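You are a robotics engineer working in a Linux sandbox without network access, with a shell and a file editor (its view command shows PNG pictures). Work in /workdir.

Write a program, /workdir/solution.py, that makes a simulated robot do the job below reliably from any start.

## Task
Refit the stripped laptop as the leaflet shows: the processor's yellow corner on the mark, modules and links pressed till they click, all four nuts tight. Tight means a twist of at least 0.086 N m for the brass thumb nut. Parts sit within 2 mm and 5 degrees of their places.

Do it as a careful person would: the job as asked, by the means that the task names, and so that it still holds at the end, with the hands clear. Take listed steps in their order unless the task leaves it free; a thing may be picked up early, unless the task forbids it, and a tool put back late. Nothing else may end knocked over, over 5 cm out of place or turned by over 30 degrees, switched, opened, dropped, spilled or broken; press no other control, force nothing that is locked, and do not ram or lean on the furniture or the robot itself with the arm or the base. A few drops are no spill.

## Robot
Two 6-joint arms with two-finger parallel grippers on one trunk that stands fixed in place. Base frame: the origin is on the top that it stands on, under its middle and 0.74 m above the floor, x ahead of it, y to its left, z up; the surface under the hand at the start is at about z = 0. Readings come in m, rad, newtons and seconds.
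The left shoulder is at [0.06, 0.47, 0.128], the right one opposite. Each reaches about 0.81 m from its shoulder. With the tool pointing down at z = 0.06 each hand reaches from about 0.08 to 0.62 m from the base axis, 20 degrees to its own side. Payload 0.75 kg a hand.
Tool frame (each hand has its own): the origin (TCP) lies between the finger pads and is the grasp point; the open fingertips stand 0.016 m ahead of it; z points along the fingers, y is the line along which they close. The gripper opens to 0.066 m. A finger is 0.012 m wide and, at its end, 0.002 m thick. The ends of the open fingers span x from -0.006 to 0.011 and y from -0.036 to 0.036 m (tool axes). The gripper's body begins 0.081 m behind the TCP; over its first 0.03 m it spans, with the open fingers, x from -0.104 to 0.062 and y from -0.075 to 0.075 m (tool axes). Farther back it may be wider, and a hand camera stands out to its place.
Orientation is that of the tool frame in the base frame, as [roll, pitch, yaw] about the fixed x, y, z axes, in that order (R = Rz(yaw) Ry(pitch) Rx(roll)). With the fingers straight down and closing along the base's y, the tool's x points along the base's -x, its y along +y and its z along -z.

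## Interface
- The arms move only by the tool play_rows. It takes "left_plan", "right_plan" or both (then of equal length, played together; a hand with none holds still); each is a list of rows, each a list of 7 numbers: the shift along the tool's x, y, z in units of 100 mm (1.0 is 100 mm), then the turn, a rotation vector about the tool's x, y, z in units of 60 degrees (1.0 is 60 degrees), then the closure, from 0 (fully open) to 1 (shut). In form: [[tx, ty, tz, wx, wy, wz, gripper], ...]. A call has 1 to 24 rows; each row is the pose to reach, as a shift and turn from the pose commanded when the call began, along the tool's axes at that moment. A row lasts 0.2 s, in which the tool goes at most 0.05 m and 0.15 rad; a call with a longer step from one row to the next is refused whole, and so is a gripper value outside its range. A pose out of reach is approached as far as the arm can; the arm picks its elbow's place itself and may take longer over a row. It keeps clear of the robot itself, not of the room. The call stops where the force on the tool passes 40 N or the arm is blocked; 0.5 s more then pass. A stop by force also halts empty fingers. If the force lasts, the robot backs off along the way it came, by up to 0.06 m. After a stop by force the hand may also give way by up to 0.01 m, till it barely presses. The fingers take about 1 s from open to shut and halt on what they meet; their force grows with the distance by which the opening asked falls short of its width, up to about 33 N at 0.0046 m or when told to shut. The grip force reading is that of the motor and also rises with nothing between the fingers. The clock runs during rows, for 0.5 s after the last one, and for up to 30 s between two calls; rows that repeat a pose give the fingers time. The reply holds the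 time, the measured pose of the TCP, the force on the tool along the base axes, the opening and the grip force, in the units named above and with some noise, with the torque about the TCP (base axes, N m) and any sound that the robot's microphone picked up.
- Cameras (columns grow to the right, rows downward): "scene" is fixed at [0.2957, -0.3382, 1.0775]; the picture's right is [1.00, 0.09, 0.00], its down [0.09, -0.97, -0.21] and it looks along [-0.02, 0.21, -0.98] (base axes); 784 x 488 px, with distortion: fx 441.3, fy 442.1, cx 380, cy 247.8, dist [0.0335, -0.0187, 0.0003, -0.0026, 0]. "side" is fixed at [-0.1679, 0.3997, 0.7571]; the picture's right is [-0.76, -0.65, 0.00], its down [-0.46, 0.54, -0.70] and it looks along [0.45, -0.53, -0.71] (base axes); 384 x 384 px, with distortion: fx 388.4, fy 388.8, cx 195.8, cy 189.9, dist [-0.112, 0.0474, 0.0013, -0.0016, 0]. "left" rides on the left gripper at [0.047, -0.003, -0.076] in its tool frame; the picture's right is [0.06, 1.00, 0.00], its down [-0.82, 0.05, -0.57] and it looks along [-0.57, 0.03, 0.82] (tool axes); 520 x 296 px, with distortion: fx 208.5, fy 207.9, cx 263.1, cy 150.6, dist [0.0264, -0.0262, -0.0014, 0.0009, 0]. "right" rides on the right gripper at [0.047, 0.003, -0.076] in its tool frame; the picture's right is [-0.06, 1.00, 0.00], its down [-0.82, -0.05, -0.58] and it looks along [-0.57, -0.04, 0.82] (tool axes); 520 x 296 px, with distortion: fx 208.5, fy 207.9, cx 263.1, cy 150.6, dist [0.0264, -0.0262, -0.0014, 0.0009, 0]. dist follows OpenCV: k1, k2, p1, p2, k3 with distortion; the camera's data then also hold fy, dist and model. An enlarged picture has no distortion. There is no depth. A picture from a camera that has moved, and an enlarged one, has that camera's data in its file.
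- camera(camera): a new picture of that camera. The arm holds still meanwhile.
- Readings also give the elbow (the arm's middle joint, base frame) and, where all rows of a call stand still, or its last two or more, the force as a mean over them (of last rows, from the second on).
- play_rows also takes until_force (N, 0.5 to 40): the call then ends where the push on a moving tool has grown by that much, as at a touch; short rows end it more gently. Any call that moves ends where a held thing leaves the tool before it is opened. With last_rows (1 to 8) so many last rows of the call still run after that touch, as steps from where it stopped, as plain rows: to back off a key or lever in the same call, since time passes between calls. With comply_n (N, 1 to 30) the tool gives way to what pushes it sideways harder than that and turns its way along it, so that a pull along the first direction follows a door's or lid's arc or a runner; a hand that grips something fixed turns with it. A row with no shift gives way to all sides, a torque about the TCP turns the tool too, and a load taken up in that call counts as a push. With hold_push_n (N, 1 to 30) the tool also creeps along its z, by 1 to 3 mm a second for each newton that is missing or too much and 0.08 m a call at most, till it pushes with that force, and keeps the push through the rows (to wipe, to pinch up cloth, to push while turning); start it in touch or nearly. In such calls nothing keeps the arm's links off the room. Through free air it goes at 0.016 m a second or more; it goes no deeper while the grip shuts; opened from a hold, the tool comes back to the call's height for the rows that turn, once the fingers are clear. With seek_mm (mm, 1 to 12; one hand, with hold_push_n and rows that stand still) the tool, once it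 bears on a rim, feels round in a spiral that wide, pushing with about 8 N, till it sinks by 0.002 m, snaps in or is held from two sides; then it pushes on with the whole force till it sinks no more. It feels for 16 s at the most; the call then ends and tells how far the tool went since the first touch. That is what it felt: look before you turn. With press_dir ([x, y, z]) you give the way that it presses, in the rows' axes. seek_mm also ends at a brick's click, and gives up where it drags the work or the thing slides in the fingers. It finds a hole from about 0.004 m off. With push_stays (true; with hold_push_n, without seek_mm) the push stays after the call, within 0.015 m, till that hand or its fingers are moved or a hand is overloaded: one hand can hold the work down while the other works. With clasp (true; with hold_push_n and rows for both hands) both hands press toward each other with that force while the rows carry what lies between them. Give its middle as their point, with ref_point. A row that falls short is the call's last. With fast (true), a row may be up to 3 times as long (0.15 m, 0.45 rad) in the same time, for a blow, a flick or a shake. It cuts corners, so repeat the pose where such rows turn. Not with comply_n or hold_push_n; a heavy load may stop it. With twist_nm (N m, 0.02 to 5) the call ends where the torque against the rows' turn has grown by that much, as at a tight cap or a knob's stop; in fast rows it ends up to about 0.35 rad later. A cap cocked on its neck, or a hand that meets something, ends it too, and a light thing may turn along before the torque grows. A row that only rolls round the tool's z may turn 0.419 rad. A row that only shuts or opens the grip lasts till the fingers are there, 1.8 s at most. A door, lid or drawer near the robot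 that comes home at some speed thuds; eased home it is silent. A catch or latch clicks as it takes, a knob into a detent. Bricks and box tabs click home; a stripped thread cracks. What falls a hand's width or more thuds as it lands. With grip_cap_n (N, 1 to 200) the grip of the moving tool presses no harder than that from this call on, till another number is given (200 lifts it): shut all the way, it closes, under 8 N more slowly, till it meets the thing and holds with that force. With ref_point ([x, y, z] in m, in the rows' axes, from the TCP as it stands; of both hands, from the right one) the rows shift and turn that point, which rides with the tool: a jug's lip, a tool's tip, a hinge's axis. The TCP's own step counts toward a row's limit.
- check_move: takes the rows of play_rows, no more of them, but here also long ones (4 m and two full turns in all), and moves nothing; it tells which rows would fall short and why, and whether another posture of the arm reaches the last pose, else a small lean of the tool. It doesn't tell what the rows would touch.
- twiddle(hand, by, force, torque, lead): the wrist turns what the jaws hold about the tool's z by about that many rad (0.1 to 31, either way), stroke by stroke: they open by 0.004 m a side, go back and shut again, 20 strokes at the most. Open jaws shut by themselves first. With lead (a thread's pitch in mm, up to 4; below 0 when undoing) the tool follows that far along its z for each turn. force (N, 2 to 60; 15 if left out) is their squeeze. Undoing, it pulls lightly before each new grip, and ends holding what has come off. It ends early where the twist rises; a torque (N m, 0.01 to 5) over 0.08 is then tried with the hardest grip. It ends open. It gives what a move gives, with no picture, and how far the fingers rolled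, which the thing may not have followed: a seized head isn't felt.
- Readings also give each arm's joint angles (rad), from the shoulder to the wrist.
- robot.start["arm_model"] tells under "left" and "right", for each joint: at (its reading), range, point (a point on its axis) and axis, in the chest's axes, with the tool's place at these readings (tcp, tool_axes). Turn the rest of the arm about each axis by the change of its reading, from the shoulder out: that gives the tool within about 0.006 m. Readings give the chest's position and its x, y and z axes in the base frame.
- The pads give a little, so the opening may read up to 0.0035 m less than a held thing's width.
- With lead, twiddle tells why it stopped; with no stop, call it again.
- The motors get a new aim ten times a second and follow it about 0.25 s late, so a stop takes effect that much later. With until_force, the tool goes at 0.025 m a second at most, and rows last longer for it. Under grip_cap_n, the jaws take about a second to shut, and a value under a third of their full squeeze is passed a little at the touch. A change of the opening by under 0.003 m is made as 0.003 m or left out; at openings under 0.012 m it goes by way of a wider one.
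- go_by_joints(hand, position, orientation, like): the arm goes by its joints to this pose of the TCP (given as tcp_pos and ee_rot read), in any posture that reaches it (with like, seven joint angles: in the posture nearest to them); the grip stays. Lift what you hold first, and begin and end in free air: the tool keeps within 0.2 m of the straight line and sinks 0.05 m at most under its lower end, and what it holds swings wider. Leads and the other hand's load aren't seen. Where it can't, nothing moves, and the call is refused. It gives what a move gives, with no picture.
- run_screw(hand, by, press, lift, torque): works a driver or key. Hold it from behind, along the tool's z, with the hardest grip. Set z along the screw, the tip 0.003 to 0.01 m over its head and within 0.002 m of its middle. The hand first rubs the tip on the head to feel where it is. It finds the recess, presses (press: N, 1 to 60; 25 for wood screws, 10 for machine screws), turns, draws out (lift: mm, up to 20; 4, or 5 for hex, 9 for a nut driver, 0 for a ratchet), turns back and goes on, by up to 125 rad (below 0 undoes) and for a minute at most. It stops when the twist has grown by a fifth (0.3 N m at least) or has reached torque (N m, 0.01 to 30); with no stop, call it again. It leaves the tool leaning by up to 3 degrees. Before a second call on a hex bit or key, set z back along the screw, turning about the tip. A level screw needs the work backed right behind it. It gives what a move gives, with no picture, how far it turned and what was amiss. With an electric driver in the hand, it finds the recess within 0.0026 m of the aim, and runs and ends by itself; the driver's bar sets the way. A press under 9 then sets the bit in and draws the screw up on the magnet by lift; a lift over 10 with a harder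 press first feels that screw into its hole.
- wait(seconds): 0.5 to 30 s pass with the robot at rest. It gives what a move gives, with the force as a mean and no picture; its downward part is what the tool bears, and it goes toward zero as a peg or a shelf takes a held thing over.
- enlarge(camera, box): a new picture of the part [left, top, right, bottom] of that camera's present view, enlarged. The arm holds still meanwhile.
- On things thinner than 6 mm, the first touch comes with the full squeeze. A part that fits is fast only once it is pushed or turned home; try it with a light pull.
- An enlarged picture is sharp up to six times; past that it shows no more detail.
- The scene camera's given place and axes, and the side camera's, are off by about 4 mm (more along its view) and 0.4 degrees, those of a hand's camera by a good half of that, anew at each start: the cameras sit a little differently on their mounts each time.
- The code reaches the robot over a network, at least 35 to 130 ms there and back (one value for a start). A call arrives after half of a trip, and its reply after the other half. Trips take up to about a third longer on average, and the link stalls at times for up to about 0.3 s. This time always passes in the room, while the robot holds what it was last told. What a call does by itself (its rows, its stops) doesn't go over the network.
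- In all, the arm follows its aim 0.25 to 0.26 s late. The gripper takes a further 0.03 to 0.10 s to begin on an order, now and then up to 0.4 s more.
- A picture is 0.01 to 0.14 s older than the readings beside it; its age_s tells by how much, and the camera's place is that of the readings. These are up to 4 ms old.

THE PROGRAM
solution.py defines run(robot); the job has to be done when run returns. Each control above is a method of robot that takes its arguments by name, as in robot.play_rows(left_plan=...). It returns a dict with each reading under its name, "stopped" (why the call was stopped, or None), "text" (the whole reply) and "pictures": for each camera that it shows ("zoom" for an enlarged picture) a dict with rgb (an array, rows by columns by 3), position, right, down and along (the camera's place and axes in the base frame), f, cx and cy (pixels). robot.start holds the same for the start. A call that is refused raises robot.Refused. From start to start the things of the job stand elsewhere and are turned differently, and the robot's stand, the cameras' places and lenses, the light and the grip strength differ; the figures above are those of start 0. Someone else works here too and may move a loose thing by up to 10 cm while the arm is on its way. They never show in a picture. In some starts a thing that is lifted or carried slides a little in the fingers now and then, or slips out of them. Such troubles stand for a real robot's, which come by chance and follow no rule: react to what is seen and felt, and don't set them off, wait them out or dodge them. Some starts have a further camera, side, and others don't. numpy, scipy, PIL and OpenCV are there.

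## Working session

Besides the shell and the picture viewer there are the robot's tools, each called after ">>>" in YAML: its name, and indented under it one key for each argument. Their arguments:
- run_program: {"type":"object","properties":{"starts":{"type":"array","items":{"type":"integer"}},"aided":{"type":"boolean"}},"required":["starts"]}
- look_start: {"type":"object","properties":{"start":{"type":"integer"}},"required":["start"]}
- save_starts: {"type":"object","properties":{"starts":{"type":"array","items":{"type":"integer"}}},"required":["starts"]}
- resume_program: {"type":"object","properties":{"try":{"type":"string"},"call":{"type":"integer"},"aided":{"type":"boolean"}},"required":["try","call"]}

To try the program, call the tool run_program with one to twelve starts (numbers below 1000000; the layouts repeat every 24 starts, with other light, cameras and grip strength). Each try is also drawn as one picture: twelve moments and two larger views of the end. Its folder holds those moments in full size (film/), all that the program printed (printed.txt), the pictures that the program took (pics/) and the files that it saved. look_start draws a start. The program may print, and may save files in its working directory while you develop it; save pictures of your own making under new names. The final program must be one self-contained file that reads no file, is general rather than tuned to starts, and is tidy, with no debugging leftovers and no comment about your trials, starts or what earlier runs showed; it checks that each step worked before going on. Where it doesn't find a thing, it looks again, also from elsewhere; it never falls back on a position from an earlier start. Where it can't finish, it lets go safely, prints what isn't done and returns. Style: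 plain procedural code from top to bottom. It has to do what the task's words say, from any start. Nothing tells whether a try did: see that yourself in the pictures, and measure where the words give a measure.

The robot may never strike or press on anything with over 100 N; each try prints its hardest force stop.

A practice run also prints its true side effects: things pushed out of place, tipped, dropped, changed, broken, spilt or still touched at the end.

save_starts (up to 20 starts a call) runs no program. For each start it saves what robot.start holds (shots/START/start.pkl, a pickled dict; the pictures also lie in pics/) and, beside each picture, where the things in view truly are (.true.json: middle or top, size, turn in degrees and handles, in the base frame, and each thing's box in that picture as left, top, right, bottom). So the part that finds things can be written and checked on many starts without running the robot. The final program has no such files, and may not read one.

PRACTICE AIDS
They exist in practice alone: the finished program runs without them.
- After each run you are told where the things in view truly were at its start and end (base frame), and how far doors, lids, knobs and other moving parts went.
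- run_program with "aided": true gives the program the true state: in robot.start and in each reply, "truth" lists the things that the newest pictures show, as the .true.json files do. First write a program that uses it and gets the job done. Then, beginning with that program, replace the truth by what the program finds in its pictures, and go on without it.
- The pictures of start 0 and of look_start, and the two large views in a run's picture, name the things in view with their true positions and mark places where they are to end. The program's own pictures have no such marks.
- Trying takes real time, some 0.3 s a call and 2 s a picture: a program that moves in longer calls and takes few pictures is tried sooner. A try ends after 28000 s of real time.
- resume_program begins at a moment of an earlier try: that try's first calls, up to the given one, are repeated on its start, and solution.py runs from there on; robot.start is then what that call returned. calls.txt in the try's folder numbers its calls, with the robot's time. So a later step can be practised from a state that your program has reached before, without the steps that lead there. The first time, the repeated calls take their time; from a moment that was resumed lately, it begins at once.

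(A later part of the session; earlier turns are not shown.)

```bash
cd /workdir && for s in 14 3 2; do echo "#### $s"; grep -E "===== nut|stroke|twist |withstands|tighten|RESULT nut|grip_anew -> False|thread_on|crack" runs/024_start$s/log.txt | grep -v REPLY | sed -e 's/stopped in row \([0-9]*\) (\([a-z]*\) hand): the torque grew by the amount asked; the commanded pose is[a-z ]*/STOP \1 /' | cut -c1-170; done
```

```text
#### 14
 460    498  ===== nut 0
 533    610    stroke None q6 2.744 twist 0.01 tip [36.2 45.9 32.9] lead [  1.9  -2.1  -1.5   4.  -13.1   6.8] F [-3.5 -5.7 14.2] 13.0 []
 540    618    withstands_pull -> True
 540    618   thread_on -> True
 554    650    stroke None q6 2.744 twist 0.07 tip [34.1 46.2 34.1] lead [ 2.3 -7.  -2.6  3.2 -6.9  6.9] F [-2.9 -4.4  5.5] 13.0 []
 570    682    stroke None q6 2.739 twist -0.01 tip [33.4 46.2 34. ] lead [  1.1 -10.1   6.7   6.1 -13.5   3.1] F [ 0.1 -0.2 10.5] 13.0 []
 583    711    stroke None q6 2.734 twist 0.03 tip [32.8 46.4 34.3] lead [ 3.1 -7.2  4.7  2.5 -7.4  5.3] F [1.6 1.  9.7] 13.0 []
 597    742    stroke None q6 2.742 twist 0.01 tip [33.1 46.6 34.2] lead [ -0.3 -10.2   4.3   3.8 -10.    3.2] F [ 0.5  1.4 10.7] 13.0 []
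 610    772    stroke None q6 2.739 twist 0.05 tip [32.3 46.6 34.1] lead [ 0.6 -7.5  3.6  1.7 -5.6  6.3] F [0.3 0.5 9.9] 13.0 []
 624    804    stroke STOP 16 6 2.402 twist -0.09 tip [33.6 46.6 34.3] lead [0. 0. 0. 0. 0. 0.] F [-0.1  1.3 -1.5] 13.0 []
 626    806     twist q6 2.393 twist 0.05 tip [33.6 46.7 34.3] lead [  0.1 -21.4  -7.9   0.1   0.7  21.1] F [ 2.8  3.5 -8.3] 13.0
 627    807     twist q6 2.397 twist 0.02 tip [33.7 46.7 34.3] lead [  0.9 -22.   -7.   -1.5  -1.   29.4] F [ 2.5  2.8 -8.6] 13.0
 627    807    withstands_twist -> True
 627    807   tighten -> True
 633    813  RESULT nut 0 True [32.6 45.7 29.6 h0.0 t0.1] truth [351. -74.  34.] z[0.029, 0.038] yaw -145.0 tilt 0
 633    813  ===== nut 1
 723    928    stroke None q6 2.739 twist 0.02 tip [-32.2  46.2  35.1] lead [  1.8   9.2   4.7   3.4 -12.6  18.5] F [-1.5 -4.1  8.1] 13.0 []
 730    936    withstands_pull -> True
 730    936   thread_on -> True
 749    970    stroke None q6 2.739 twist 0.02 tip [-33.5  46.4  33.9] lead [ -0.4   3.6  12.1   1.6 -16.5  16.2] F [1.  0.8 7.5] 13.0 []
 766   1003    stroke None q6 2.736 twist 0.02 tip [-32.6  46.5  31.5] lead [  1.3   0.8  10.3   1.6 -12.3  21.5] F [3.1 4.6 7.7] 13.0 []
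 790   1041    stroke None q6 2.737 twist 0.06 tip [-32.9  46.5  33.5] lead [-0.1  5.4  5.5  3.4 -7.2 20.2] F [2.5 3.7 8. ] 13.0 []
 813   1079    stroke None q6 2.734 twist 0.02 tip [-32.6  46.6  30.6] lead [  1.5  -1.6  10.    0.7 -12.   19.8] F [ 0.  -1.2  4.8] 13.0 []
 837   1117    stroke None q6 2.730 twist 0.02 tip [-32.7  46.3  33.3] lead [ -0.9   5.    9.1   0.4 -14.2  20.1] F [ 0.1  0.9 10.3] 13.0 []
 855   1151    stroke None q6 2.738 twist 0.01 tip [-32.6  46.5  32.2] lead [  0.6   2.9   9.7   2.3 -12.4  15.5] F [0.2 1.1 8. ] 13.0 []
 871   1182    stroke STOP 22 6 0.093 twist -0.1 tip [-31.8  45.1  32.3] lead [0. 0. 0. 0. 0. 0.] F [2.9 3.7 1.5] 13.0 []
 873   1184     twist q6 0.088 twist 0.02 tip [-31.7  45.2  32.4] lead [  0.1 -24.1  -7.5   0.    0.2  17.1] F [ -0.1  -0.5 -11.7] 13.0
 874   1185     twist q6 0.093 twist 0.09 tip [-31.8  45.2  32.4] lead [  0.2 -23.9  -7.8   0.    0.6  24.1] F [ -0.1  -0.8 -13. ] 13.0
 874   1185    withstands_twist -> True
 874   1185   tighten -> True
 880   1191  RESULT nut 1 True [-32.6 46.0 30.0 h0.3 t0.5] truth [351. -74.  34.] z[0.029, 0.038] yaw -145.0 tilt 0
1358   1663  ===== nut 2
1393   1715    stroke None q6 2.733 twist 0.04 tip [100.6 -69.7  35.5] lead [ 0.7 -4.3  1.9  7.8 -8.8  1.3] F [-0.2 -1.  11. ] 13.0 []
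1400   1722    withstands_pull -> True
1400   1722   thread_on -> True
1414   1754    stroke None q6 2.741 twist 0.06 tip [100.6 -69.7  34.3] lead [-0.9 -5.7  2.2  9.7 -5.9  5.2] F [0.2 1.3 9.3] 13.0 []
1428   1786    stroke None q6 2.729 twist 0.04 tip [101.  -69.8  34.2] lead [ 1.7 -6.1  1.   5.5 -7.4  6.9] F [0.7 0.7 9.1] 13.0 []
1442   1816    stroke None q6 2.736 twist 0.07 tip [100.1 -69.7  33.5] lead [-2.7 -6.3 -0.2  8.6 -1.2  6.4] F [0.6 2.8 8.6] 13.0 []
1456   1849    stroke None q6 2.728 twist 0.04 tip [100.8 -69.7  34.2] lead [  1.5 -10.    4.9   6.  -10.7  12. ] F [0.6 2.2 7.3] 13.0 []
1471   1880    stroke None q6 2.724 twist 0.03 tip [100.5 -69.6  33.5] lead [ 2.7 -5.1  0.6  2.6 -1.8 11.1] F [0.1 0.  7.1] 13.0 []
1485   1912    stroke STOP 16 6 2.407 twist -0.08 tip [100.3 -69.9  34.5] lead [0. 0. 0. 0. 0. 0.] F [ 0.3 -0.2 -0.6] 13.0 []
1487   1915     twist q6 2.401 twist 0.04 tip [100.6 -69.6  34.6] lead [ -0.6 -15.3  -8.1   3.4   0.3  18.6] F [ -1.3  -1.6 -12.1] 13.0
1488   1916     twist q6 2.404 twist 0.09 tip [100.6 -69.6  34.6] lead [ -0.6 -15.2  -8.2   3.4   0.3  27.6] F [ 0.2  0.4 -8.5] 13.0
1488   1916    withstands_twist -> True
1488   1916   tighten -> True
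1494   1922  RESULT nut 2 True [100.7 -70.1 30.5 h-0.5 t0.1] truth [351. -74.  34.] z[0.029, 0.038] yaw -145.0 tilt 0
1494   1922  ===== nut 3
1530   1968    stroke None q6 2.727 twist 0.03 tip [-101.1  -70.3   36.3] lead [  1.5  -3.2   4.9  -2.8 -15.8   9.2] F [-1.6  1.8 12.1] 13.0 []
1538   1977    withstands_pull -> True
1538   1977   thread_on -> True
1552   2009    stroke None q6 2.734 twist 0.03 tip [-101.4  -70.3   34.1] lead [-2.2 -6.6  2.7 -6.  -7.   7.2] F [0.4 0.6 7.9] 13.0 []
1567   2042    stroke None q6 2.739 twist 0.03 tip [-101.   -69.7   33.9] lead [ -2.4  -7.8   7.1  -1.6 -12.2   0.3] F [ 0.4 -1.1  7.3] 13.0 []
1583   2078    stroke None q6 2.734 twist 0.03 tip [-101.1  -70.2   33.1] lead [ 0.2 -6.1  2.2 -5.  -5.9  7.3] F [-0.9  1.5  5. ] 13.0 []
1598   2111    stroke None q6 2.740 twist 0.04 tip [-100.6  -69.9   34.2] lead [ 1.8 -7.2  2.4 -3.8 -7.6  3.2] F [-0.6  2.6  5.1] 13.0 []
1618   2146    stroke None q6 2.736 twist 0.02 tip [-101.6  -70.1   34.1] lead [-0.4 -7.7  3.4 -2.4 -9.6  6.7] F [ 0.8 -0.1  6.3] 13.0 []
1634   2181    stroke STOP 12 6 1.899 twist -0.04 tip [-101.1  -70.4   33.5] lead [0. 0. 0. 0. 0. 0.] F [ 0.5 -1.2  4.7] 13.0 []
1636   2183     twist q6 1.896 twist -0.03 tip [-101.1  -70.3   33.6] lead [ -0.5 -17.7 -10.2   0.7   3.4  15.2] F [ 1.5 -3.3 -8.5] 13.0
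1637   2184     twist q6 1.905 twist 0.06 tip [-101.2  -70.3   33.6] lead [ -0.4 -18.1  -9.4   0.4   1.9  18.4] F [ 1.  -2.9 -8.9] 13.0
1638   2186     twist q6 1.914 twist 0.05 tip [-101.2  -70.3   33.6] lead [ -0.5 -18.3  -9.2   0.4   1.5  21.4] F [ 1.4 -2.8 -8.7] 13.0
1639   2187     twist q6 1.925 twist 0.03 tip [-101.1  -70.3   33.6] lead [ -0.8 -17.3 -10.7   1.3   3.7  22.7] F [ 1.6 -2.9 -8.9] 13.0
1640   2188     twist q6 1.938 twist 0.1 tip [-101.2  -70.3   33.6] lead [ -0.5 -17.1 -11.1   0.3   3.8  21.4] F [ 1.2 -2.9 -8.9] 13.0
1641   2189     twist q6 1.942 twist 0.11 tip [-101.2  -70.4   33.7] lead [  0.1 -16.7 -11.4  -0.7   3.9  29.4] F [  0.3  -0.6 -12. ] 13.0
1641   2189    withstands_twist -> True
1641   2189   tighten -> True
1647   2195  RESULT nut 3 True [-101.1 -69.8 30.3 h-0.0 t0.3] truth [352. -74.  34.] z[0.029, 0.038] yaw -145.0 tilt 0
#### 3
 512    562  ===== nut 0
 598    672    stroke None q6 2.734 twist 0.01 tip [32.8 45.8 34.8] lead [-3.8 -7.7 11.1  4.  -5.3  3.8] F [-0.2 -0.3 11.9] 13.0 []
 605    679    withstands_pull -> True
 605    679   thread_on -> True
 621    715    stroke None q6 2.731 twist 0.06 tip [33.5 45.5 34.4] lead [ -6.1 -13.   13.5   0.1  -8.7   2.4] F [-0.1  1.4  7.2] 13.0 []
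 635    748    stroke None q6 2.734 twist 0.04 tip [34.  45.2 33.5] lead [ -5.8 -11.6   8.4   2.6  -4.8   7.9] F [0.8 1.8 9.6] 13.0 []
 650    783    stroke None q6 2.734 twist 0.06 tip [33.7 45.6 34.9] lead [ -6.3 -14.    6.2   3.1  -5.3   3.6] F [0.1 0.1 6.3] 13.0 []
 664    816    stroke None q6 2.735 twist 0.06 tip [34.2 45.5 33.7] lead [ -6.2 -11.2   7.    3.8  -3.3   3.2] F [0.8 1.4 9.5] 13.0 []
 680    854    stroke None q6 2.740 twist 0.01 tip [33.4 45.7 32.9] lead [-5.  -9.9  4.2  1.8 -0.1  3.1] F [0.1 0.3 3.9] 13.0 []
 696    891    stroke None q6 2.737 twist 0.07 tip [33.1 45.6 33.4] lead [ -3.7 -10.2   5.4   1.3  -0.9   6.6] F [1.4 1.8 9.2] 13.0 []
 708    913    stroke STOP 4 6 -2.398 twist -0.07 tip [32.2 44.9 34.3] lead [0. 0. 0. 0. 0. 0.] F [-0.4 -1.4 -1.5] 13.0 []
 710    915     twist q6 -2.405 twist 0.08 tip [32.2 44.9 34.4] lead [ -0.1 -19.8  -9.8   0.7   2.2  18.6] F [  2.1   3.  -10.2] 13.0
 711    916     twist q6 -2.394 twist 0.08 tip [32.2 44.9 34.4] lead [ -0.3 -20.2  -9.1   0.7   1.6  19.4] F [  2.3   3.6 -10.6] 13.0
 712    917     twist q6 -2.386 twist 0.02 tip [32.2 44.9 34.4] lead [ -0.  -20.8  -8.1   0.    0.3  24. ] F [  2.8   3.1 -10.5] 13.0
 713    919     twist q6 -2.371 twist 0.05 tip [32.2 45.  34.4] lead [ -0.7 -20.3  -8.9   1.6   1.8  20.7] F [ 2.1  3.1 -8.6] 13.0
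 714    920     twist q6 -2.363 twist 0.07 tip [32.2 44.9 34.4] lead [ -0.3 -19.4 -10.6   0.1   3.7  24.6] F [ 1.5  2.1 -9.7] 13.0
 714    920    withstands_twist -> True
 714    920   tighten -> True
 720    926  RESULT nut 0 True [32.9 46.4 29.6 h-0.4 t0.5] truth [120. 176.   5.] z[0.0, 0.009] yaw -94.0 tilt 0
 720    926  ===== nut 1
 795   1048    stroke None q6 2.747 twist 0.02 tip [-32.9  51.5  36.7] lead [ 5.  -3.4 -1.1  0.8  1.6  3.1] F [3.1 3.4 9.1] 13.0 []
 802   1056    withstands_pull -> False
 819   1088    stroke None q6 2.766 twist 0.04 tip [-32.3  45.8  33.6] lead [-7.3 -1.3 -9.8  4.1  1.3  7.8] F [-3.7 -5.8  2.6] 13.0 []
 824   1094    withstands_pull -> True
 824   1094   thread_on -> True
 838   1127    stroke None q6 2.740 twist 0.01 tip [-33.3  45.7  35. ] lead [-3.8 -5.3 -0.9 -2.3 -0.9  5.9] F [1.4 0.5 7. ] 13.0 []
 855   1161    stroke None q6 2.737 twist -0.01 tip [-32.5  45.4  33.3] lead [ -0.9 -13.7   8.2  -1.2 -15.3   6.1] F [2.3 3.9 8.6] 13.0 []
 880   1206    stroke None q6 2.734 twist 0.0 tip [-32.6  45.7  33.8] lead [-1.6 -9.2 -3.1  1.3 -4.7  8.9] F [-1.3 -1.7  7.5] 13.0 []
 895   1239    stroke None q6 2.743 twist 0.05 tip [-32.4  45.6  35.2] lead [ -5.1  -9.7   4.5   0.4 -16.4   5.4] F [ 0.3  0.2 10. ] 13.0 []
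 910   1272    stroke None q6 2.733 twist 0.06 tip [-32.7  45.7  33.7] lead [ -5.7 -10.4   4.5  -0.5  -9.5   9.1] F [0.7 3.  8.9] 13.0 []
 923   1304    stroke STOP 14 6 2.169 twist -0.1 tip [-32.4  46.   34.6] lead [0. 0. 0. 0. 0. 0.] F [-1.5 -2.9 -3.2] 13.0 []
 925   1306     twist q6 2.164 twist 0.01 tip [-32.3  46.   34.6] lead [  0.1 -23.   -9.4   0.    1.6  17.1] F [  1.8   2.3 -10.5] 13.0
 926   1307     twist q6 2.174 twist 0.05 tip [-32.1  46.   34.7] lead [  0.3 -22.4 -10.2  -0.    1.5  19.3] F [ -1.1  -2.4 -13.5] 13.0
 927   1308     twist q6 2.182 twist 0.06 tip [-32.1  46.   34.7] lead [  1.  -23.6  -8.   -2.   -0.8  23.4] F [  0.9   0.9 -12.4] 13.0
 928   1309     twist q6 2.195 twist 0.03 tip [-32.1  46.   34.8] lead [ -0.4 -23.6  -7.7   1.6  -1.5  22.3] F [ 2.   3.4 -8.1] 13.0
 929   1311     twist q6 2.210 twist 0.09 tip [-32.2  45.9  34.9] lead [ -0.6 -23.6  -7.2   1.5  -2.4  19.2] F [ -1.8  -3.6 -12.8] 13.0
 930   1312     twist q6 2.215 twist 0.09 tip [-32.1  45.9  34.9] lead [  0.6 -23.8  -6.9  -1.4  -3.1  25.9] F [ -1.7  -3.1 -13.3] 13.0
 930   1312    withstands_twist -> True
 930   1312   tighten -> True
 936   1318  RESULT nut 1 True [-33.1 45.9 30.1 h-0.3 t0.3] truth [349. -11.  34.] z[0.029, 0.038] yaw 135.0 tilt 0
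1467   1860  ===== nut 2
1537   1959    stroke None q6 2.744 twist 0.07 tip [101.7 -70.2  35.7] lead [-1.6  1.1  0.5  2.2 -6.5  6.9] F [-0.8 -1.6 13.1] 13.0 []
1544   1966    withstands_pull -> True
1544   1966   thread_on -> True
1559   2001    stroke None q6 2.737 twist 0.05 tip [101.7 -70.2  33.1] lead [-4.1 -7.6  3.3  0.3 -8.4  8.5] F [-1.4 -0.3  9.1] 13.0 []
1573   2035    stroke None q6 2.732 twist 0.04 tip [101.7 -70.2  34. ] lead [-1.3 -8.1  2.4  1.9 -8.8  7.5] F [1.5 2.5 6.5] 13.0 []
1587   2069    stroke None q6 2.715 twist 0.1 tip [102.2 -70.2  33.3] lead [-2.8 -5.8  1.1 -5.8 -7.  20.8] F [-2.3 -2.1 11.2] 13.0 []
1602   2105    stroke None q6 2.730 twist 0.03 tip [102.  -70.2  33.4] lead [-3.3 -1.5 -6.1  1.8  5.4  5.3] F [-0.5 -0.1  6.6] 13.0 []
1616   2137    stroke None q6 2.728 twist 0.03 tip [101.5 -70.3  34.4] lead [-2.8 -5.1  0.2 -4.6 -7.8 16. ] F [-1.6 -1.1  9. ] 13.0 []
1631   2171    stroke STOP 16 6 2.415 twist -0.09 tip [101.6 -70.1  33.9] lead [0. 0. 0. 0. 0. 0.] F [-0.2  0.5  1.7] 13.0 []
1633   2174     twist q6 2.402 twist 0.03 tip [101.7 -69.8  34. ] lead [  0.9 -15.   -8.3  -0.    0.9  24.9] F [ 0.6  1.6 -8.4] 13.0
1633   2174    withstands_twist -> True
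1633   2174   tighten -> True
1639   2179  RESULT nut 2 True [101.0 -70.0 30.2 h-0.1 t0.3] truth [349. -12.  34.] z[0.029, 0.038] yaw 135.0 tilt 0
1639   2179  ===== nut 3
1712   2278    stroke None q6 2.741 twist 0.02 tip [-98.7 -68.2  33.7] lead [ -2.1  -9.1   7.6 -11.   -5.8   8.4] F [ 0.9  0.2 10.6] 13.0 []
1718   2285    withstands_pull -> True
1718   2285   thread_on -> True
1733   2318    stroke None q6 2.736 twist 0.01 tip [-100.6  -69.7   33.9] lead [ -0.7 -10.7   2.1  -8.9  -2.9   7.6] F [ 0.6 -1.6  7. ] 13.0 []
1748   2352    stroke None q6 2.742 twist 0.05 tip [-101.2  -70.1   34.1] lead [-2.4 -9.9  3.2 -8.8 -3.6  9.2] F [ 0.6 -0.8 10. ] 13.0 []
1762   2384    stroke None q6 2.743 twist 0.02 tip [-100.7  -69.6   33.8] lead [ -3.7 -10.2   2.6  -8.3   1.8   6.9] F [ 1.6 -2.9  6.8] 13.0 []
1777   2416    stroke None q6 2.735 twist -0.02 tip [-100.6  -70.1   33.6] lead [ -0.6 -12.1   5.1  -7.4  -6.3   8.2] F [-0.3 -1.1  9.1] 13.0 []
1792   2448    stroke None q6 2.736 twist 0.03 tip [-100.6  -69.9   34. ] lead [ -4.2 -11.    4.1  -5.7  -4.    9.3] F [ 1.3 -1.4  9.7] 13.0 []
1807   2482    stroke STOP 16 6 2.448 twist -0.1 tip [-100.3  -69.8   33.9] lead [0. 0. 0. 0. 0. 0.] F [-0.6  0.7  0.3] 13.0 []
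1809   2484     twist q6 2.440 twist 0.03 tip [-100.4  -69.8   34.1] lead [  0.2 -18.   -9.1  -0.1   0.8  20.2] F [  0.7  -1.8 -12.1] 13.0
1810   2485     twist q6 2.446 twist 0.06 tip [-100.4  -69.8   34.1] lead [  0.1 -18.1  -8.9  -0.    0.6  26.2] F [  0.5  -0.8 -11.6] 13.0
1810   2485    withstands_twist -> True
1810   2485   tighten -> True
1816   2491  RESULT nut 3 True [-100.8 -69.6 31.3 h0.3 t0.3] truth [349. -12.  34.] z[0.029, 0.038] yaw 135.0 tilt 0
#### 2
 405    462  ===== nut 0
 478    565    stroke None q6 2.738 twist 0.01 tip [33.1 46.7 38.2] lead [ -4.3 -11.7   6.7   2.   -2.5   5.1] F [1.6 2.4 7.6] 13.2 []
 485    572    withstands_pull -> False
 501    602    stroke None q6 2.736 twist 0.02 tip [34.7 45.  36.7] lead [-3.3 -3.6  0.7  0.4 -9.9  8.2] F [-0.3  0.2 12.1] 13.0 []
 508    609    withstands_pull -> True
 508    609   thread_on -> True
 524    644    stroke None q6 2.731 twist 0.02 tip [32.1 45.8 33.6] lead [ -2.2 -11.7   2.1  -2.4  -3.5   9.9] F [1.5 2.  9.4] 13.2 []
 540    678    stroke None q6 2.733 twist 0.02 tip [32.9 45.7 33.7] lead [ -5.1 -11.6   3.   -1.   -8.3   7.1] F [-1.   0.3  8.8] 13.2 []
 553    710    stroke None q6 2.739 twist 0.0 tip [33.3 45.7 33. ] lead [ -4.8 -14.1   4.4   0.2 -12.8   4.8] F [0.6 0.5 9.7] 13.2 []
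 573    749    stroke None q6 2.732 twist 0.03 tip [32.9 45.4 32.3] lead [ -6.4 -13.3   3.   -0.2  -9.5   6.9] F [1.8 1.7 8.7] 13.2 []
 589    782    stroke None q6 2.729 twist 0.03 tip [32.3 45.6 33.4] lead [-7.4 -9.8  1.4  0.4 -4.5  9.2] F [-0.9  0.6  6.9] 13.2 []
 606    821    stroke None q6 2.724 twist 0.07 tip [32.9 45.6 33.4] lead [-6.5 -9.  -1.1 -0.8 -3.4 13. ] F [0.9 0.9 9.2] 13.2 []
 621    845    stroke STOP 3 6 -2.574 twist -0.1 tip [32.  46.8 34.5] lead [0. 0. 0. 0. 0. 0.] F [1.2 3.2 3.8] 13.2 []
 623    847     twist q6 -2.587 twist 0.1 tip [31.9 46.7 34.5] lead [  0.2 -21.9  -7.2  -0.6  -0.1  24.6] F [  1.5   1.7 -10.7] 13.0
 623    847    withstands_twist -> True
 623    847   tighten -> True
 629    853  RESULT nut 0 True [33.1 46.1 29.7 h-0.1 t0.4] truth [177. 212.   7.] z[-0.003, 0.017] yaw -92.0 tilt 90
 629    853  ===== nut 1
 629    853  RESULT nut 1 False None None
```

```bash
cd /workdir && grep -v -E "opening|travel|learn|match" runs/024_start2/log.txt | awk '/===== nut 1/,/END/' | cut -c1-230 | head -80;  grep -v -E "opening|travel|learn|match" runs/024_start0/log.txt | awk '/===== port board/,/END/' | cut -c1-200 | head -70
```

```text
 629    853  ===== nut 1
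 629    853   plan nut [-25.7 291.6 14.4 h-98.9 t21.7] None 0s
 629    853   plan nut [-25.7 291.6 14.4 h-98.9 t21.7] None 0s
 629    853   plan nut [-25.7 291.6 14.4 h-98.9 t21.7] None 0s
 629    853   plan nut [-25.7 291.6 14.4 h-98.9 t21.7] None 0s
 629    853   plan nut [-25.7 291.6 14.4 h-98.9 t21.7] None 0s
 629    853   plan nut [-25.7 291.6 14.4 h-98.9 t21.7] None 0s
 629    853   plan nut [-25.7 291.6 14.4 h-98.9 t21.7] None 0s
 629    853   plan nut [-25.7 291.6 14.4 h-98.9 t21.7] None 0s
 629    853   plan nut [-25.7 291.6 14.4 h-98.9 t21.7] None 0s
 629    853   plan nut [-25.7 291.6 14.4 h-98.9 t21.7] None 0s
 629    853  RESULT nut 1 False None None
 629    853  put_back -> None
 632    865  park right
 632    865  put_back -> None
 634    866  park left
 634    866  END
 230    288  ===== port board 0
 231    288   plan port board [314.4 1.1 12.6 h-0.1 t0.1] right lean 10 cost 0.1 final True open 48 hold [27.1  0.  20. ] goal [129.0 11.0 17.0 h0.0 t0.0] 0s
 235    295    recognise portboard [313.8 0.6 15.7 h-0.1 t0.1] s0.60 d [-0.6 -0.5  3.1][ 0.1 -0.  -0. ] d060_rportboard
 235    295   spot -> True
 236    295   plan port board [313.8 0.6 15.7 h-0.1 t0.1] right lean 0 cost 0.0 final True open 48 hold [26.4  0.  19.8] goal [129.0 11.0 17.0 h0.0 t0.0] 0s
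 246    304    steer True 7 off [-0.2 -0.5  0.1] rot [ 0.2 -0.3  0.3] F [ 1.5 -0.4  2.6]
 247    305    lower 1 off [ 0.4  0.4 -0.3] rot [-0.1  0.1 -0.4] F [ 0.  -0.4  2.6]
 249    308   take -> True
 258    316    steer True 5 off [ 0.5 -0.8 -0.5] rot [0.  0.  0.2] F [0.1 0.1 1.1]
 260    317    lower 2 off [ 1.5 -0.1  8.4] rot [-0.2  0.1  0.3] F [-1.6 -1.   7.6]
 268    323    steer True 5 off [-0.3  0.1 -0.2] rot [-0.  -0.1 -0.1] F [-0.4  0.1  1.5]
 270    325    lower 2 off [0.5 0.8 8. ] rot [-0.   0.3  0.2] F [-1.2 -0.6  9.2]
 278    330    steer True 5 off [ 0.1 -0.1 -0.2] rot [ 0.   0.  -0.2] F [0.6 1.  2. ]
 280    332    lower 2 off [0.5 0.5 8.3] rot [-0.2  0.2 -0.3] F [-1.2 -1.   8.5]
 288    338    steer True 5 off [ 0.3 -0.2  0.2] rot [ 0.1  0.1 -0.1] F [ 0.1 -0.4  2. ]
 290    339    lower 2 off [ 1.1 -0.9  8.2] rot [-0.2  0.2  0.4] F [ 0.1 -0.7  6.3]
 298    345    steer True 5 off [-0.6  0.8 -0.5] rot [ 0.2  0.2 -0.2] F [0.5 0.  2.1]
 300    347    lower 2 off [-0.   0.6  8.1] rot [-0.1  0.1  0.3] F [ 0.1 -0.2  8. ]
 300    347   put -> False
 306    352   inspect -> False
 307    352   plan port board [129.4 12.2 24.7 h-0.0 t13.2] right lean 0 cost 0.1 final True open 48 hold [26.4  0.  19.8] goal [129.0 11.0 17.0 h0.0 t0.0] 0s
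 310    356    recognise portboard [129.5 12.3 24.7 h-0.1 t13.3] s0.63 d [ 0.1  0.1 -0. ][ 0.2 -0.  -0. ] d075_rportboard
 310    356   spot -> True
 311    356   plan port board [129.5 12.3 24.7 h-0.1 t13.3] right lean 0 cost 0.1 final True open 48 hold [26.4  0.  19.8] goal [129.0 11.0 17.0 h0.0 t0.0] 0s
 321    366    steer True 7 off [-0.7 -0.2 -0.1] rot [ 0.1 -0.   0.1] F [-0.3 -0.1  1.1]
 322    366    lower 1 off [-0.1  0.1  0.1] rot [ 0.2 -0.   0.1] F [-0.1  0.5  2. ]
 324    370   take -> True
 331    375    steer False 4 off [ 1.1 -3.4  4.2] rot [-0.2 -0.3  0.1] F [-0.8 -6.  10.5]
 331    375    lower 0 off [ 1.1 -3.4 15.5] rot [-0.2 -0.3  0.1] F [-0.8 -6.  10.5]
 337    379    steer True 3 off [0.9 0.3 3.5] rot [-0.6  0.6 -0.1] F [0.7 0.4 2.6]
 341    382    lower 4 off [2.4 0.8 8.1] rot [-0.7  0.5 -0.1] F [-0.2 -1.8  8.6]
 349    388    steer True 5 off [-0.7  0.  -0.2] rot [-0.   0.1 -0.1] F [1.4 0.9 1.9]
 351    389    lower 2 off [0.2 0.4 8.1] rot [-0.3  0.3 -0.2] F [ 0.6 -1.   7.5]
 359    395    steer True 5 off [ 0.  -0.1 -0.4] rot [ 0.2 -0.   0. ] F [0.6 0.2 2.3]
 361    397    lower 2 off [1.4 0.3 8.6] rot [ 0.   0.1 -0.1] F [-0.4 -0.4  5.6]
 369    403    steer True 5 off [ 0.1  0.3 -0.4] rot [ 0.1 -0.  -0.2] F [-0.1 -0.2  2.4]
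 371    404    lower 2 off [0.7 0.9 8.2] rot [-0.3  0.4  0.1] F [-0.6 -1.3  8.2]
 371    404   put -> False
 377    410   inspect -> False
 378    410   plan port board [129.8 12.7 24.7 h0.1 t13.0] right lean 0 cost 0.1 final True open 48 hold [26.4  0.  19.8] goal [129.0 11.0 17.0 h0.0 t0.0] 0s
 381    414    recognise portboard [129.8 12.8 24.6 h0.1 t13.2] s0.62 d [ 0.1  0.  -0.1][ 0.1  0.1 -0. ] d092_rportboard
 381    414   spot -> True
 382    414   plan port board [129.8 12.8 24.6 h0.1 t13.2] right lean 0 cost 0.1 final True open 48 hold [26.4  0.  19.8] goal [129.0 11.0 17.0 h0.0 t0.0] 0s
 392    423    steer True 7 off [ 0.1 -0.1 -0.2] rot [-0.  -0.  -0.1] F [-0.4  0.   1.3]
 393    424    lower 1 off [-0.1 -0.   0.1] rot [ 0.1 -0.2 -0.2] F [ 0.5 -0.6  2.6]
 395    427   take -> True
 403    433    steer True 5 off [-0.1  0.4  0.3] rot [-0.1 -0.1 -0.1] F [ 0.5 -0.6  1.4]
 405    435    lower 2 off [1.  1.1 8.4] rot [-0.3 -0.  -0.2] F [-1.  -0.1  6.2]
 413    440    steer True 5 off [ 0.6 -0.3  0.4] rot [-0.2 -0.   0.3] F [0.5 0.4 2.5]
 415    442    lower 2 off [ 0.8 -0.1  8.4] rot [-0.3  0.1  0.3] F [-1.6 -0.4  8.3]
 423    448    steer True 5 off [-0.1 -0.1 -0.2] rot [ 0.1  0.  -0.1] F [1.  0.2 1.6]
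 425    449    lower 2 off [1.  0.5 8.4] rot [-0.1  0.2  0. ] F [-0.7 -1.4  6.6]
 433    455    steer True 5 off [0.2 0.3 0.6] rot [ 0.1 -0.   0. ] F [0.  1.3 2.4]
 435    457    lower 2 off [0.2 0.4 8.4] rot [-0.2  0.1  0. ] F [-0.9 -1.2  7.3]
 443    463    steer True 5 off [ 0.  -0.1  0.6] rot [-0.1 -0.  -0.1] F [0.4 0.  1.6]
 445    464    lower 2 off [0.9 0.5 8. ] rot [-0.4  0.1 -0.1] F [-1.2 -0.9  8. ]
 445    464   put -> False
 451    470   inspect -> False
 454    470   plan port board [129.7 13.0 24.9 h-0.0 t13.1] right lean -10 cost 11.9 final True open 48 hold [25.6  0.  22.9] goal [129.0 11.0 17.0 h0.0 t0.0] 1s
 457    474    recognise portboard [129.7 12.8 25.1 h0.1 t13.7] s0.67 d [ 0.  -0.2  0.2][0.6 0.2 0.1] d107_rportboard
 457    474   spot -> True
 460    474   plan port board [129.7 12.8 25.1 h0.1 t13.7] right lean -10 cost 11.7 final True open 48 hold [25.6  0.  23.1] goal [129.0 11.0 17.0 h0.0 t0.0] 1s
 470    485    steer True 7 off [0.1 0.5 0.2] rot [ 0.  -0.   0.2] F [1.4 0.5 2.6]
 471    485    lower 1 off [ 0.2  0.3 -0.4] rot [-0.1  0.1  0. ] F [ 0.1 -0.1  4.8]
 473    488   take -> True
 481    494    steer True 5 off [-0.1  0.1  0.2] rot [0.3 0.1 0.1] F [-0.1  0.1  0.9]
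 483    496    lower 2 off [0.6 0.7 8.6] rot [0.1 0.1 0.1] F [-1.2 -0.4  6.4]
 491    502    steer True 5 off [0.1 0.  0. ] rot [ 0.  -0.  -0.2] F [1.  0.4 1.9]
 493    503    lower 2 off [0.2 0.  8.2] rot [-0.2 -0.  -0.2] F [-1.  -0.4  6.9]
 501    509    steer True 5 off [-0.1  0.3 -0.3] rot [ 0.2 -0.  -0. ] F [0.9 0.6 0.5]
```

```bash
cd /workdir && for s in 14 3 2; do grep -v -E "opening|travel" runs/024_start$s/log.txt | awk '/===== port board/,/===== proc/' | cut -c1-170; done; grep -v -E "opening|travel" runs/024_start0/log.txt | awk '/===== port board/,/END/' | cut -c1-170 | head -40
```

```text
 220    279  ===== port board 0
 221    279   plan port board [314.7 1.6 12.9 h0.1 t0.0] right lean 0 cost 0.2 final True open 48 hold [21.6  0.  19.8] goal [129.0 11.0 17.0 h0.0 t0.0] 0s
 225    286    recognise portboard [314.2 0.6 14.5 h-0.1 t0.1] s0.74 d [-0.4 -1.   1.7][ 0.  -0.  -0.2] d061_rportboard
 225    286   spot -> True
 226    286   plan port board [314.2 0.6 14.5 h-0.1 t0.1] right lean 0 cost 0.0 final True open 48 hold [21.6  0.  19.8] goal [129.0 11.0 17.0 h0.0 t0.0] 0s
 228    288    match portboard [314.0 0.6 15.0 h-0.0 t0.0] s0.64 d [-0.2  0.   0.5][-0.   0.   0.1] d062_portboard
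 236    296    steer True 7 off [ 0.5 -0.3  0.2] rot [-0.2 -0.   0. ] F [ 0.6 -0.1  3. ]
 237    296    lower 1 off [ 0.4 -0.   0.7] rot [ 0.2 -0.2  0.1] F [ 1.1 -0.5  2.9]
 239    300   take -> True
 242    302    learn right True share 0.74 tip moved [-0.4 -0.  -0.1][ 0. -0. -0.] d063_learn
 243    302    match portboard [128.0 12.6 42.0 h1.1 t0.2] s0.69 d [ 0.2 -0.4  0. ][-0.  -0.2  1. ] d064_portboard
 248    308    steer True 5 off [-0.2 -0.1 -0.4] rot [ 0.1 -0.   0.3] F [1.3 0.2 2. ]
 250    309    lower 2 off [0.5 0.8 8. ] rot [ 0.2 -0.2  0.3] F [-0.3 -1.1  6.1]
 252    310    learn right True share 0.73 tip moved [-0.2 -0.2  0.1][ 0. -0. -0.] d065_learn
 253    310    match portboard [127.9 12.4 40.8 h0.2 t0.2] s0.72 d [0.  0.1 0. ][ 0. -0. -0.] d066_portboard
 258    316    steer True 5 off [ 0.1 -0.7  0.4] rot [ 0.1  0.1 -0.1] F [0.8 0.8 1.2]
 260    317    lower 2 off [ 0.4 -0.3  8. ] rot [0.1 0.  0.1] F [0.8 0.8 9.7]
 262    318    learn right True share 0.75 tip moved [-0.   0.   0.1][ 0.  0. -0.] d067_learn
 263    318    match portboard [128.3 12.8 41.7 h-0.2 t0.5] s0.73 d [-0.1  0.1  0.1][ 0.1  0.4 -0.1] d068_portboard
 268    324    steer True 5 off [-0.4 -0.3 -1.3] rot [-0.2  0.  -0.4] F [0.6 0.5 2.1]
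 270    325    lower 2 off [1.1 0.9 7.8] rot [ 0.2 -0.2 -0.1] F [-0.3 -0.2  6.7]
 272    326    learn right True share 0.74 tip moved [0.1 0.  0.1][ 0.  0. -0.] d069_learn
 273    326    match portboard [128.4 12.6 40.3 h0.1 t0.2] s0.74 d [-0.1  0.  -0. ][ 0.1  0.1 -0. ] d070_portboard
 282    335    steer True 9 off [-0.3 -0.5 -0.8] rot [0.  0.3 0.3] F [0.  1.1 1.4]
 283    336    lower 1 off [0.6 0.6 7.6] rot [ 0.2 -0.1  0. ] F [1.4 0.6 6.5]
 285    337    learn right True share 0.74 tip moved [-0.  -0.1  0. ][ 0.  0. -0.] d071_learn
 286    337    match portboard [128.2 12.1 41.7 h-0.0 t0.2] s0.74 d [-0.  0.  0.][-0.1  0.1 -0.1] d072_portboard
 291    342    steer True 5 off [ 0.5 -0.1  0.8] rot [ 0.   0.1 -0.1] F [0.8 0.4 2.4]
 293    343    lower 2 off [ 0.2 -0.4  7.7] rot [ 0.   0.1 -0.1] F [ 0.3 -0.3  6.3]
 293    343   put -> False
 298    349    learn right True share 0.71 tip moved [0.1 0.2 0. ][-0. -0.  0.] d073_learn
 299    349    match portboard [129.7 11.2 19.4 h0.8 t4.2] s0.14 d [0.7 0.2 2.4][3.8 1.9 0.8] d074_portboard
 299    349    match portboard [129.9 11.9 24.5 h0.1 t13.6] s0.55 d [ 0.4  0.8 -0.1][ 8.  11.1 -0.1] d075_portboard
 299    349   inspect -> False
 300    349   plan port board [129.9 11.9 24.5 h0.1 t13.6] right lean 0 cost 0.1 final True open 48 hold [21.6  0.  19.8] goal [129.0 11.0 17.0 h0.0 t0.0] 0s
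 303    353    recognise portboard [129.7 11.8 24.3 h-0.0 t13.5] s0.57 d [-0.1 -0.2 -0.2][ 0.3 -0.2 -0. ] d076_rportboard
 303    353   spot -> True
 304    353   plan port board [129.7 11.8 24.3 h-0.0 t13.5] right lean 0 cost 0.1 final True open 48 hold [21.6  0.  19.8] goal [129.0 11.0 17.0 h0.0 t0.0] 0s
 306    355    match portboard [129.5 11.7 24.3 h0.1 t13.7] s0.60 d [-0.2 -0.  -0. ][-0.1  0.2  0.1] d077_portboard
 314    363    steer True 7 off [-0.7  0.   0.2] rot [-0.1 -0.1 -0.2] F [ 0.8 -0.3  2. ]
 315    364    lower 1 off [-0.4  0.5  0. ] rot [-0.2 -0.  -0.3] F [0.  1.7 0.9]
 317    367   take -> True
 319    368    learn right True share 0.75 tip moved [-0.2 -0.1  0. ][ 0. -0.  0.] d078_learn
 320    368    match portboard [129.4 12.9 42.1 h-0.1 t0.2] s0.72 d [0.4 0.2 0.2][-0.1 -0.4 -0.4] d079_portboard
 325    374    steer True 5 off [-0.7  0.1 -0. ] rot [-0.1 -0.1 -0.1] F [0.5 0.6 1.8]
 328    376    lower 3 off [1.1 0.9 7.7] rot [ 0.1 -0.4 -0. ] F [-1.  -0.7  8.7]
 330    377    learn right True share 0.76 tip moved [-0.   0.1  0. ][ 0.  0. -0.] d080_learn
 331    377    match portboard [128.1 12.0 40.7 h-0.0 t0.2] s0.71 d [ 0.  -0.   0.1][0. 0. 0.] d081_portboard
 335    382    steer True 4 off [ 0.6 -0.4  0.6] rot [-0.  -0.  -0.3] F [ 0.4 -0.4  1.6]
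 337    383    lower 2 off [0.6 0.1 7.7] rot [ 0.  -0.1 -0.2] F [-0.2  0.3  5.1]
 339    384    learn right True share 0.75 tip moved [0.1 0.1 0.1][ 0.  0. -0.] d082_learn
 340    384    match portboard [128.3 13.9 41.7 h0.1 t0.2] s0.72 d [0. 0. 0.][-0. -0. -0.] d083_portboard
 345    389    steer True 5 off [-0.8 -0.1  0.5] rot [-0.1  0.1  0.1] F [0.1 0.5 2.4]
 351    394    lower 6 off [-1.4 -0.1 -0.1] rot [-0.2  0.1 -0. ] F [-3.9 -3.2 12.8]
 351    394   put -> True
 356    400    learn right True share 0.73 tip moved [0.1 0.1 0. ][0. 0. 0.] d084_learn
 357    400    match portboard [129.1 10.2 16.8 h0.0 t0.2] s0.71 d [ 0.1 -0.8 -0.2][0.1 0.2 0. ] d085_portboard
 357    400    match portboard [129.1 10.2 16.8 h0.0 t0.2] s0.71 d [ 0.   0.6 -0. ][0.3 0.3 0. ] d086_portboard
 357    400   inspect -> True
 357    400  RESULT port board 0 True [129.1 10.2 16.8 h0.0 t0.2] truth [ 315. -170.   22.] z[0.017, 0.027] yaw -90.0 tilt 0
 357    400  ===== processor 0
 236    300  ===== port board 0
 237    300   plan port board [314.0 1.8 13.7 h0.0 t0.0] right lean 0 cost 0.2 final True open 48 hold [21.6  0.  19.8] goal [129.0 11.0 17.0 h0.0 t0.0] 0s
 241    307    recognise portboard [314.2 1.0 15.1 h-0.1 t0.2] s0.79 d [ 0.2 -0.8  1.4][ 0.1 -0.  -0.1] d060_rportboard
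 241    307   spot -> True
 242    307   plan port board [314.2 1.0 15.1 h-0.1 t0.2] right lean 0 cost 0.0 final True open 48 hold [21.6  0.  19.8] goal [129.0 11.0 17.0 h0.0 t0.0] 0s
 244    309    match portboard [314.4 1.0 15.2 h-0.0 t0.2] s0.71 d [0.2 0.  0.1][-0.2 -0.1  0. ] d061_portboard
 253    318    steer True 8 off [-0.6  0.3  0.8] rot [-0.  -0.2  0.3] F [ 0.5 -0.5  1.8]
 254    319    lower 1 off [-0.   0.9  0.5] rot [ 0.2  0.1 -0. ] F [0.9 0.5 2.4]
 256    322   take -> True
 259    325    learn right True share 0.77 tip moved [ 0.  -0.1 -0.1][0. 0. 0.] d062_learn
 260    325    match portboard [127.5 10.3 41.8 h-1.0 t1.1] s0.74 d [-0.   0.5  0.4][ 0.4  0.  -0.8] d063_portboard
 270    335    steer True 10 off [-0.3  0.1 -0.1] rot [-0.2  0.1  0.1] F [-0.7 -0.5  1.6]
 275    339    lower 5 off [ 0.3 -0.1  0.2] rot [-0.2  0.2  0.1] F [-0.3 -2.1  5.5]
 275    339   put -> True
 280    345    learn right True share 0.76 tip moved [-0.4  0.1  0. ][ 0. -0. -0.] d064_learn
 281    345    match portboard [128.8 9.9 17.1 h-0.2 t0.1] s0.75 d [-0.2 -1.1  0.1][-0.1  0.  -0.2] d065_portboard
 281    345    match portboard [128.8 9.9 17.1 h-0.2 t0.1] s0.75 d [-0.3 -1.4 -0.1][ 0.   0.2 -0.2] d066_portboard
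 281    345   inspect -> True
 281    345  RESULT port board 0 True [128.8 9.9 17.1 h-0.2 t0.1] truth [ 315. -169.   22.] z[0.017, 0.027] yaw -90.0 tilt 0
 281    345  ===== processor 0
 236    305  ===== port board 0
 237    305   plan port board [314.5 1.7 12.9 h-0.0 t0.1] right lean 10 cost 0.1 final True open 48 hold [27.1  0.  20. ] goal [129.0 11.0 17.0 h0.0 t0.0] 0s
 241    312    recognise portboard [314.2 1.2 15.5 h-0.2 t0.1] s0.53 d [-0.3 -0.5  2.6][-0.   0.  -0.1] d060_rportboard
 241    312   spot -> True
 242    312   plan port board [314.2 1.2 15.5 h-0.2 t0.1] right lean 0 cost 0.0 final True open 48 hold [26.4  0.  19.8] goal [129.0 11.0 17.0 h0.0 t0.0] 0s
 244    315    match portboard [314.0 1.1 15.6 h-0.0 t0.2] s0.60 d [-0.1 -0.1  0. ][ 0.1 -0.1  0.1] d061_portboard
 252    322    steer True 7 off [-0.1 -0.  -0.2] rot [ 0.  -0.2  0.1] F [-0.4 -0.2  0.8]
 253    323    lower 1 off [ 0.2 -0.1  0.1] rot [-0.1 -0.1  0.1] F [0.9 0.4 2.5]
 255    326   take -> True
 258    329    learn right True share 0.74 tip moved [-0.2 -0.3  0.2][-0.  0.  0.] d062_learn
 259    329    match portboard [128.0 10.4 41.4 h1.0 t0.3] s0.70 d [-1.7 -0.4  0.1][-0.2  0.2  0.8] d063_portboard
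 264    334    steer True 5 off [ 0.8 -0.8  1.1] rot [-0.1  0.1  0.2] F [0.7 0.5 1.8]
 266    336    lower 2 off [ 0.9 -0.5  8.3] rot [-0.2  0.2  0.3] F [0.5 0.2 5.1]
 268    337    learn right True share 0.78 tip moved [-0.3 -0.4 -0. ][-0.  0.  0.] d064_learn
 269    337    match portboard [131.6 11.5 41.2 h-0.0 t0.1] s0.71 d [-0. -0.  0.][ 0.   0.1 -0. ] d065_portboard
 274    342    steer True 5 off [-0.8  0.6 -0.3] rot [ 0.2  0.  -0.2] F [0.2 0.6 2.5]
 279    346    lower 5 off [-1.5  1.1  0.3] rot [ 0.1 -0.2  0.1] F [-2.5 -2.3  6.9]
 279    346   put -> True
 284    352    learn right True share 0.78 tip moved [0.1 0.2 0.1][-0.  0.  0.] d066_learn
 285    352    match portboard [129.1 10.2 17.2 h-0.1 t0.2] s0.63 d [ 0.1 -0.8  0.2][ 0.1 -0.2 -0.1] d067_portboard
 285    352    match portboard [129.1 10.2 17.2 h-0.1 t0.2] s0.63 d [1.1 0.6 0. ][ 0.2 -0.   0.1] d068_portboard
 285    352   inspect -> True
 285    352  RESULT port board 0 True [129.1 10.2 17.2 h-0.1 t0.2] truth [ 315. -170.   22.] z[0.017, 0.027] yaw -90.0 tilt 0
 285    352  ===== processor 0
 230    288  ===== port board 0
 231    288   plan port board [314.4 1.1 12.6 h-0.1 t0.1] right lean 10 cost 0.1 final True open 48 hold [27.1  0.  20. ] goal [129.0 11.0 17.0 h0.0 t0.0] 0s
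 235    295    recognise portboard [313.8 0.6 15.7 h-0.1 t0.1] s0.60 d [-0.6 -0.5  3.1][ 0.1 -0.  -0. ] d060_rportboard
 235    295   spot -> True
 236    295   plan port board [313.8 0.6 15.7 h-0.1 t0.1] right lean 0 cost 0.0 final True open 48 hold [26.4  0.  19.8] goal [129.0 11.0 17.0 h0.0 t0.0] 0s
 238    298    match portboard [313.7 0.6 15.5 h-0.0 t0.3] s0.60 d [-0.   0.1 -0.2][ 0.1 -0.1  0. ] d061_portboard
 246    304    steer True 7 off [-0.2 -0.5  0.1] rot [ 0.2 -0.3  0.3] F [ 1.5 -0.4  2.6]
 247    305    lower 1 off [ 0.4  0.4 -0.3] rot [-0.1  0.1 -0.4] F [ 0.  -0.4  2.6]
 249    308   take -> True
 252    311    learn right True share 0.75 tip moved [-0.2  0.1 -0. ][-0.  -0.  -0.1] d062_learn
 253    311    match portboard [127.7 12.3 42.2 h0.4 t0.7] s0.70 d [-1.3 -0.1  0.2][0.3 0.2 0.2] d063_portboard
 258    316    steer True 5 off [ 0.5 -0.8 -0.5] rot [0.  0.  0.2] F [0.1 0.1 1.1]
 260    317    lower 2 off [ 1.5 -0.1  8.4] rot [-0.2  0.1  0.3] F [-1.6 -1.   7.6]
 262    318    learn right True share 0.72 tip moved [ 0.1 -0.1  0.1][-0. -0. -0.] d064_learn
 263    318    match portboard [129.7 11.6 42.3 h0.2 t0.1] s0.70 d [ 0. -0.  0.][-0.1 -0.  -0. ] d065_portboard
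 268    323    steer True 5 off [-0.3  0.1 -0.2] rot [-0.  -0.1 -0.1] F [-0.4  0.1  1.5]
 270    325    lower 2 off [0.5 0.8 8. ] rot [-0.   0.3  0.2] F [-1.2 -0.6  9.2]
 272    326    learn right True share 0.74 tip moved [0.  0.1 0. ][-0. -0. -0.] d066_learn
 273    326    match portboard [130.9 12.9 41.7 h0.4 t0.2] s0.71 d [-0. -0.  0.][-0.1  0.  -0. ] d067_portboard
 278    330    steer True 5 off [ 0.1 -0.1 -0.2] rot [ 0.   0.  -0.2] F [0.6 1.  2. ]
 280    332    lower 2 off [0.5 0.5 8.3] rot [-0.2  0.2 -0.3] F [-1.2 -1.   8.5]
 282    333    learn right True share 0.73 tip moved [0.  0.2 0. ][-0. -0. -0.] d068_learn
 283    333    match portboard [129.4 11.5 41.6 h-0.1 t0.3] s0.71 d [-0.  0. -0.][0.1 0.  0. ] d069_portboard
 288    338    steer True 5 off [ 0.3 -0.2  0.2] rot [ 0.1  0.1 -0.1] F [ 0.1 -0.4  2. ]
 290    339    lower 2 off [ 1.1 -0.9  8.2] rot [-0.2  0.2  0.4] F [ 0.1 -0.7  6.3]
 292    340    learn right True share 0.72 tip moved [-0.1 -0.3  0.1][ 0. -0.  0.] d070_learn
 293    340    match portboard [130.2 12.3 42.4 h-0.1 t0.1] s0.71 d [0. 0. 0.][-0.  -0.1 -0. ] d071_portboard
 298    345    steer True 5 off [-0.6  0.8 -0.5] rot [ 0.2  0.2 -0.2] F [0.5 0.  2.1]
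 300    347    lower 2 off [-0.   0.6  8.1] rot [-0.1  0.1  0.3] F [ 0.1 -0.2  8. ]
 300    347   put -> False
 305    352    learn right True share 0.77 tip moved [ 0.1 -0.  -0.1][-0. -0. -0.] d072_learn
 306    352    match portboard [129.4 12.2 24.7 h-0.0 t13.2] s0.72 d [0.4 1.2 7.7][ 8.3 10.3 -0. ] d073_portboard
 306    352    match portboard [129.4 12.2 24.7 h-0.0 t13.2] s0.72 d [ 1.1  1.1 -0.5][ 8.2 10.2  0.3] d074_portboard
 306    352   inspect -> False
 307    352   plan port board [129.4 12.2 24.7 h-0.0 t13.2] right lean 0 cost 0.1 final True open 48 hold [26.4  0.  19.8] goal [129.0 11.0 17.0 h0.0 t0.0] 0s
 310    356    recognise portboard [129.5 12.3 24.7 h-0.1 t13.3] s0.63 d [ 0.1  0.1 -0. ][ 0.2 -0.  -0. ] d075_rportboard
 310    356   spot -> True
 311    356   plan port board [129.5 12.3 24.7 h-0.1 t13.3] right lean 0 cost 0.1 final True open 48 hold [26.4  0.  19.8] goal [129.0 11.0 17.0 h0.0 t0.0] 0s
 313    358    match portboard [129.1 12.1 24.8 h0.0 t13.4] s0.72 d [-0.4 -0.1  0.1][0.  0.1 0. ] d076_portboard
 321    366    steer True 7 off [-0.7 -0.2 -0.1] rot [ 0.1 -0.   0.1] F [-0.3 -0.1  1.1]
```

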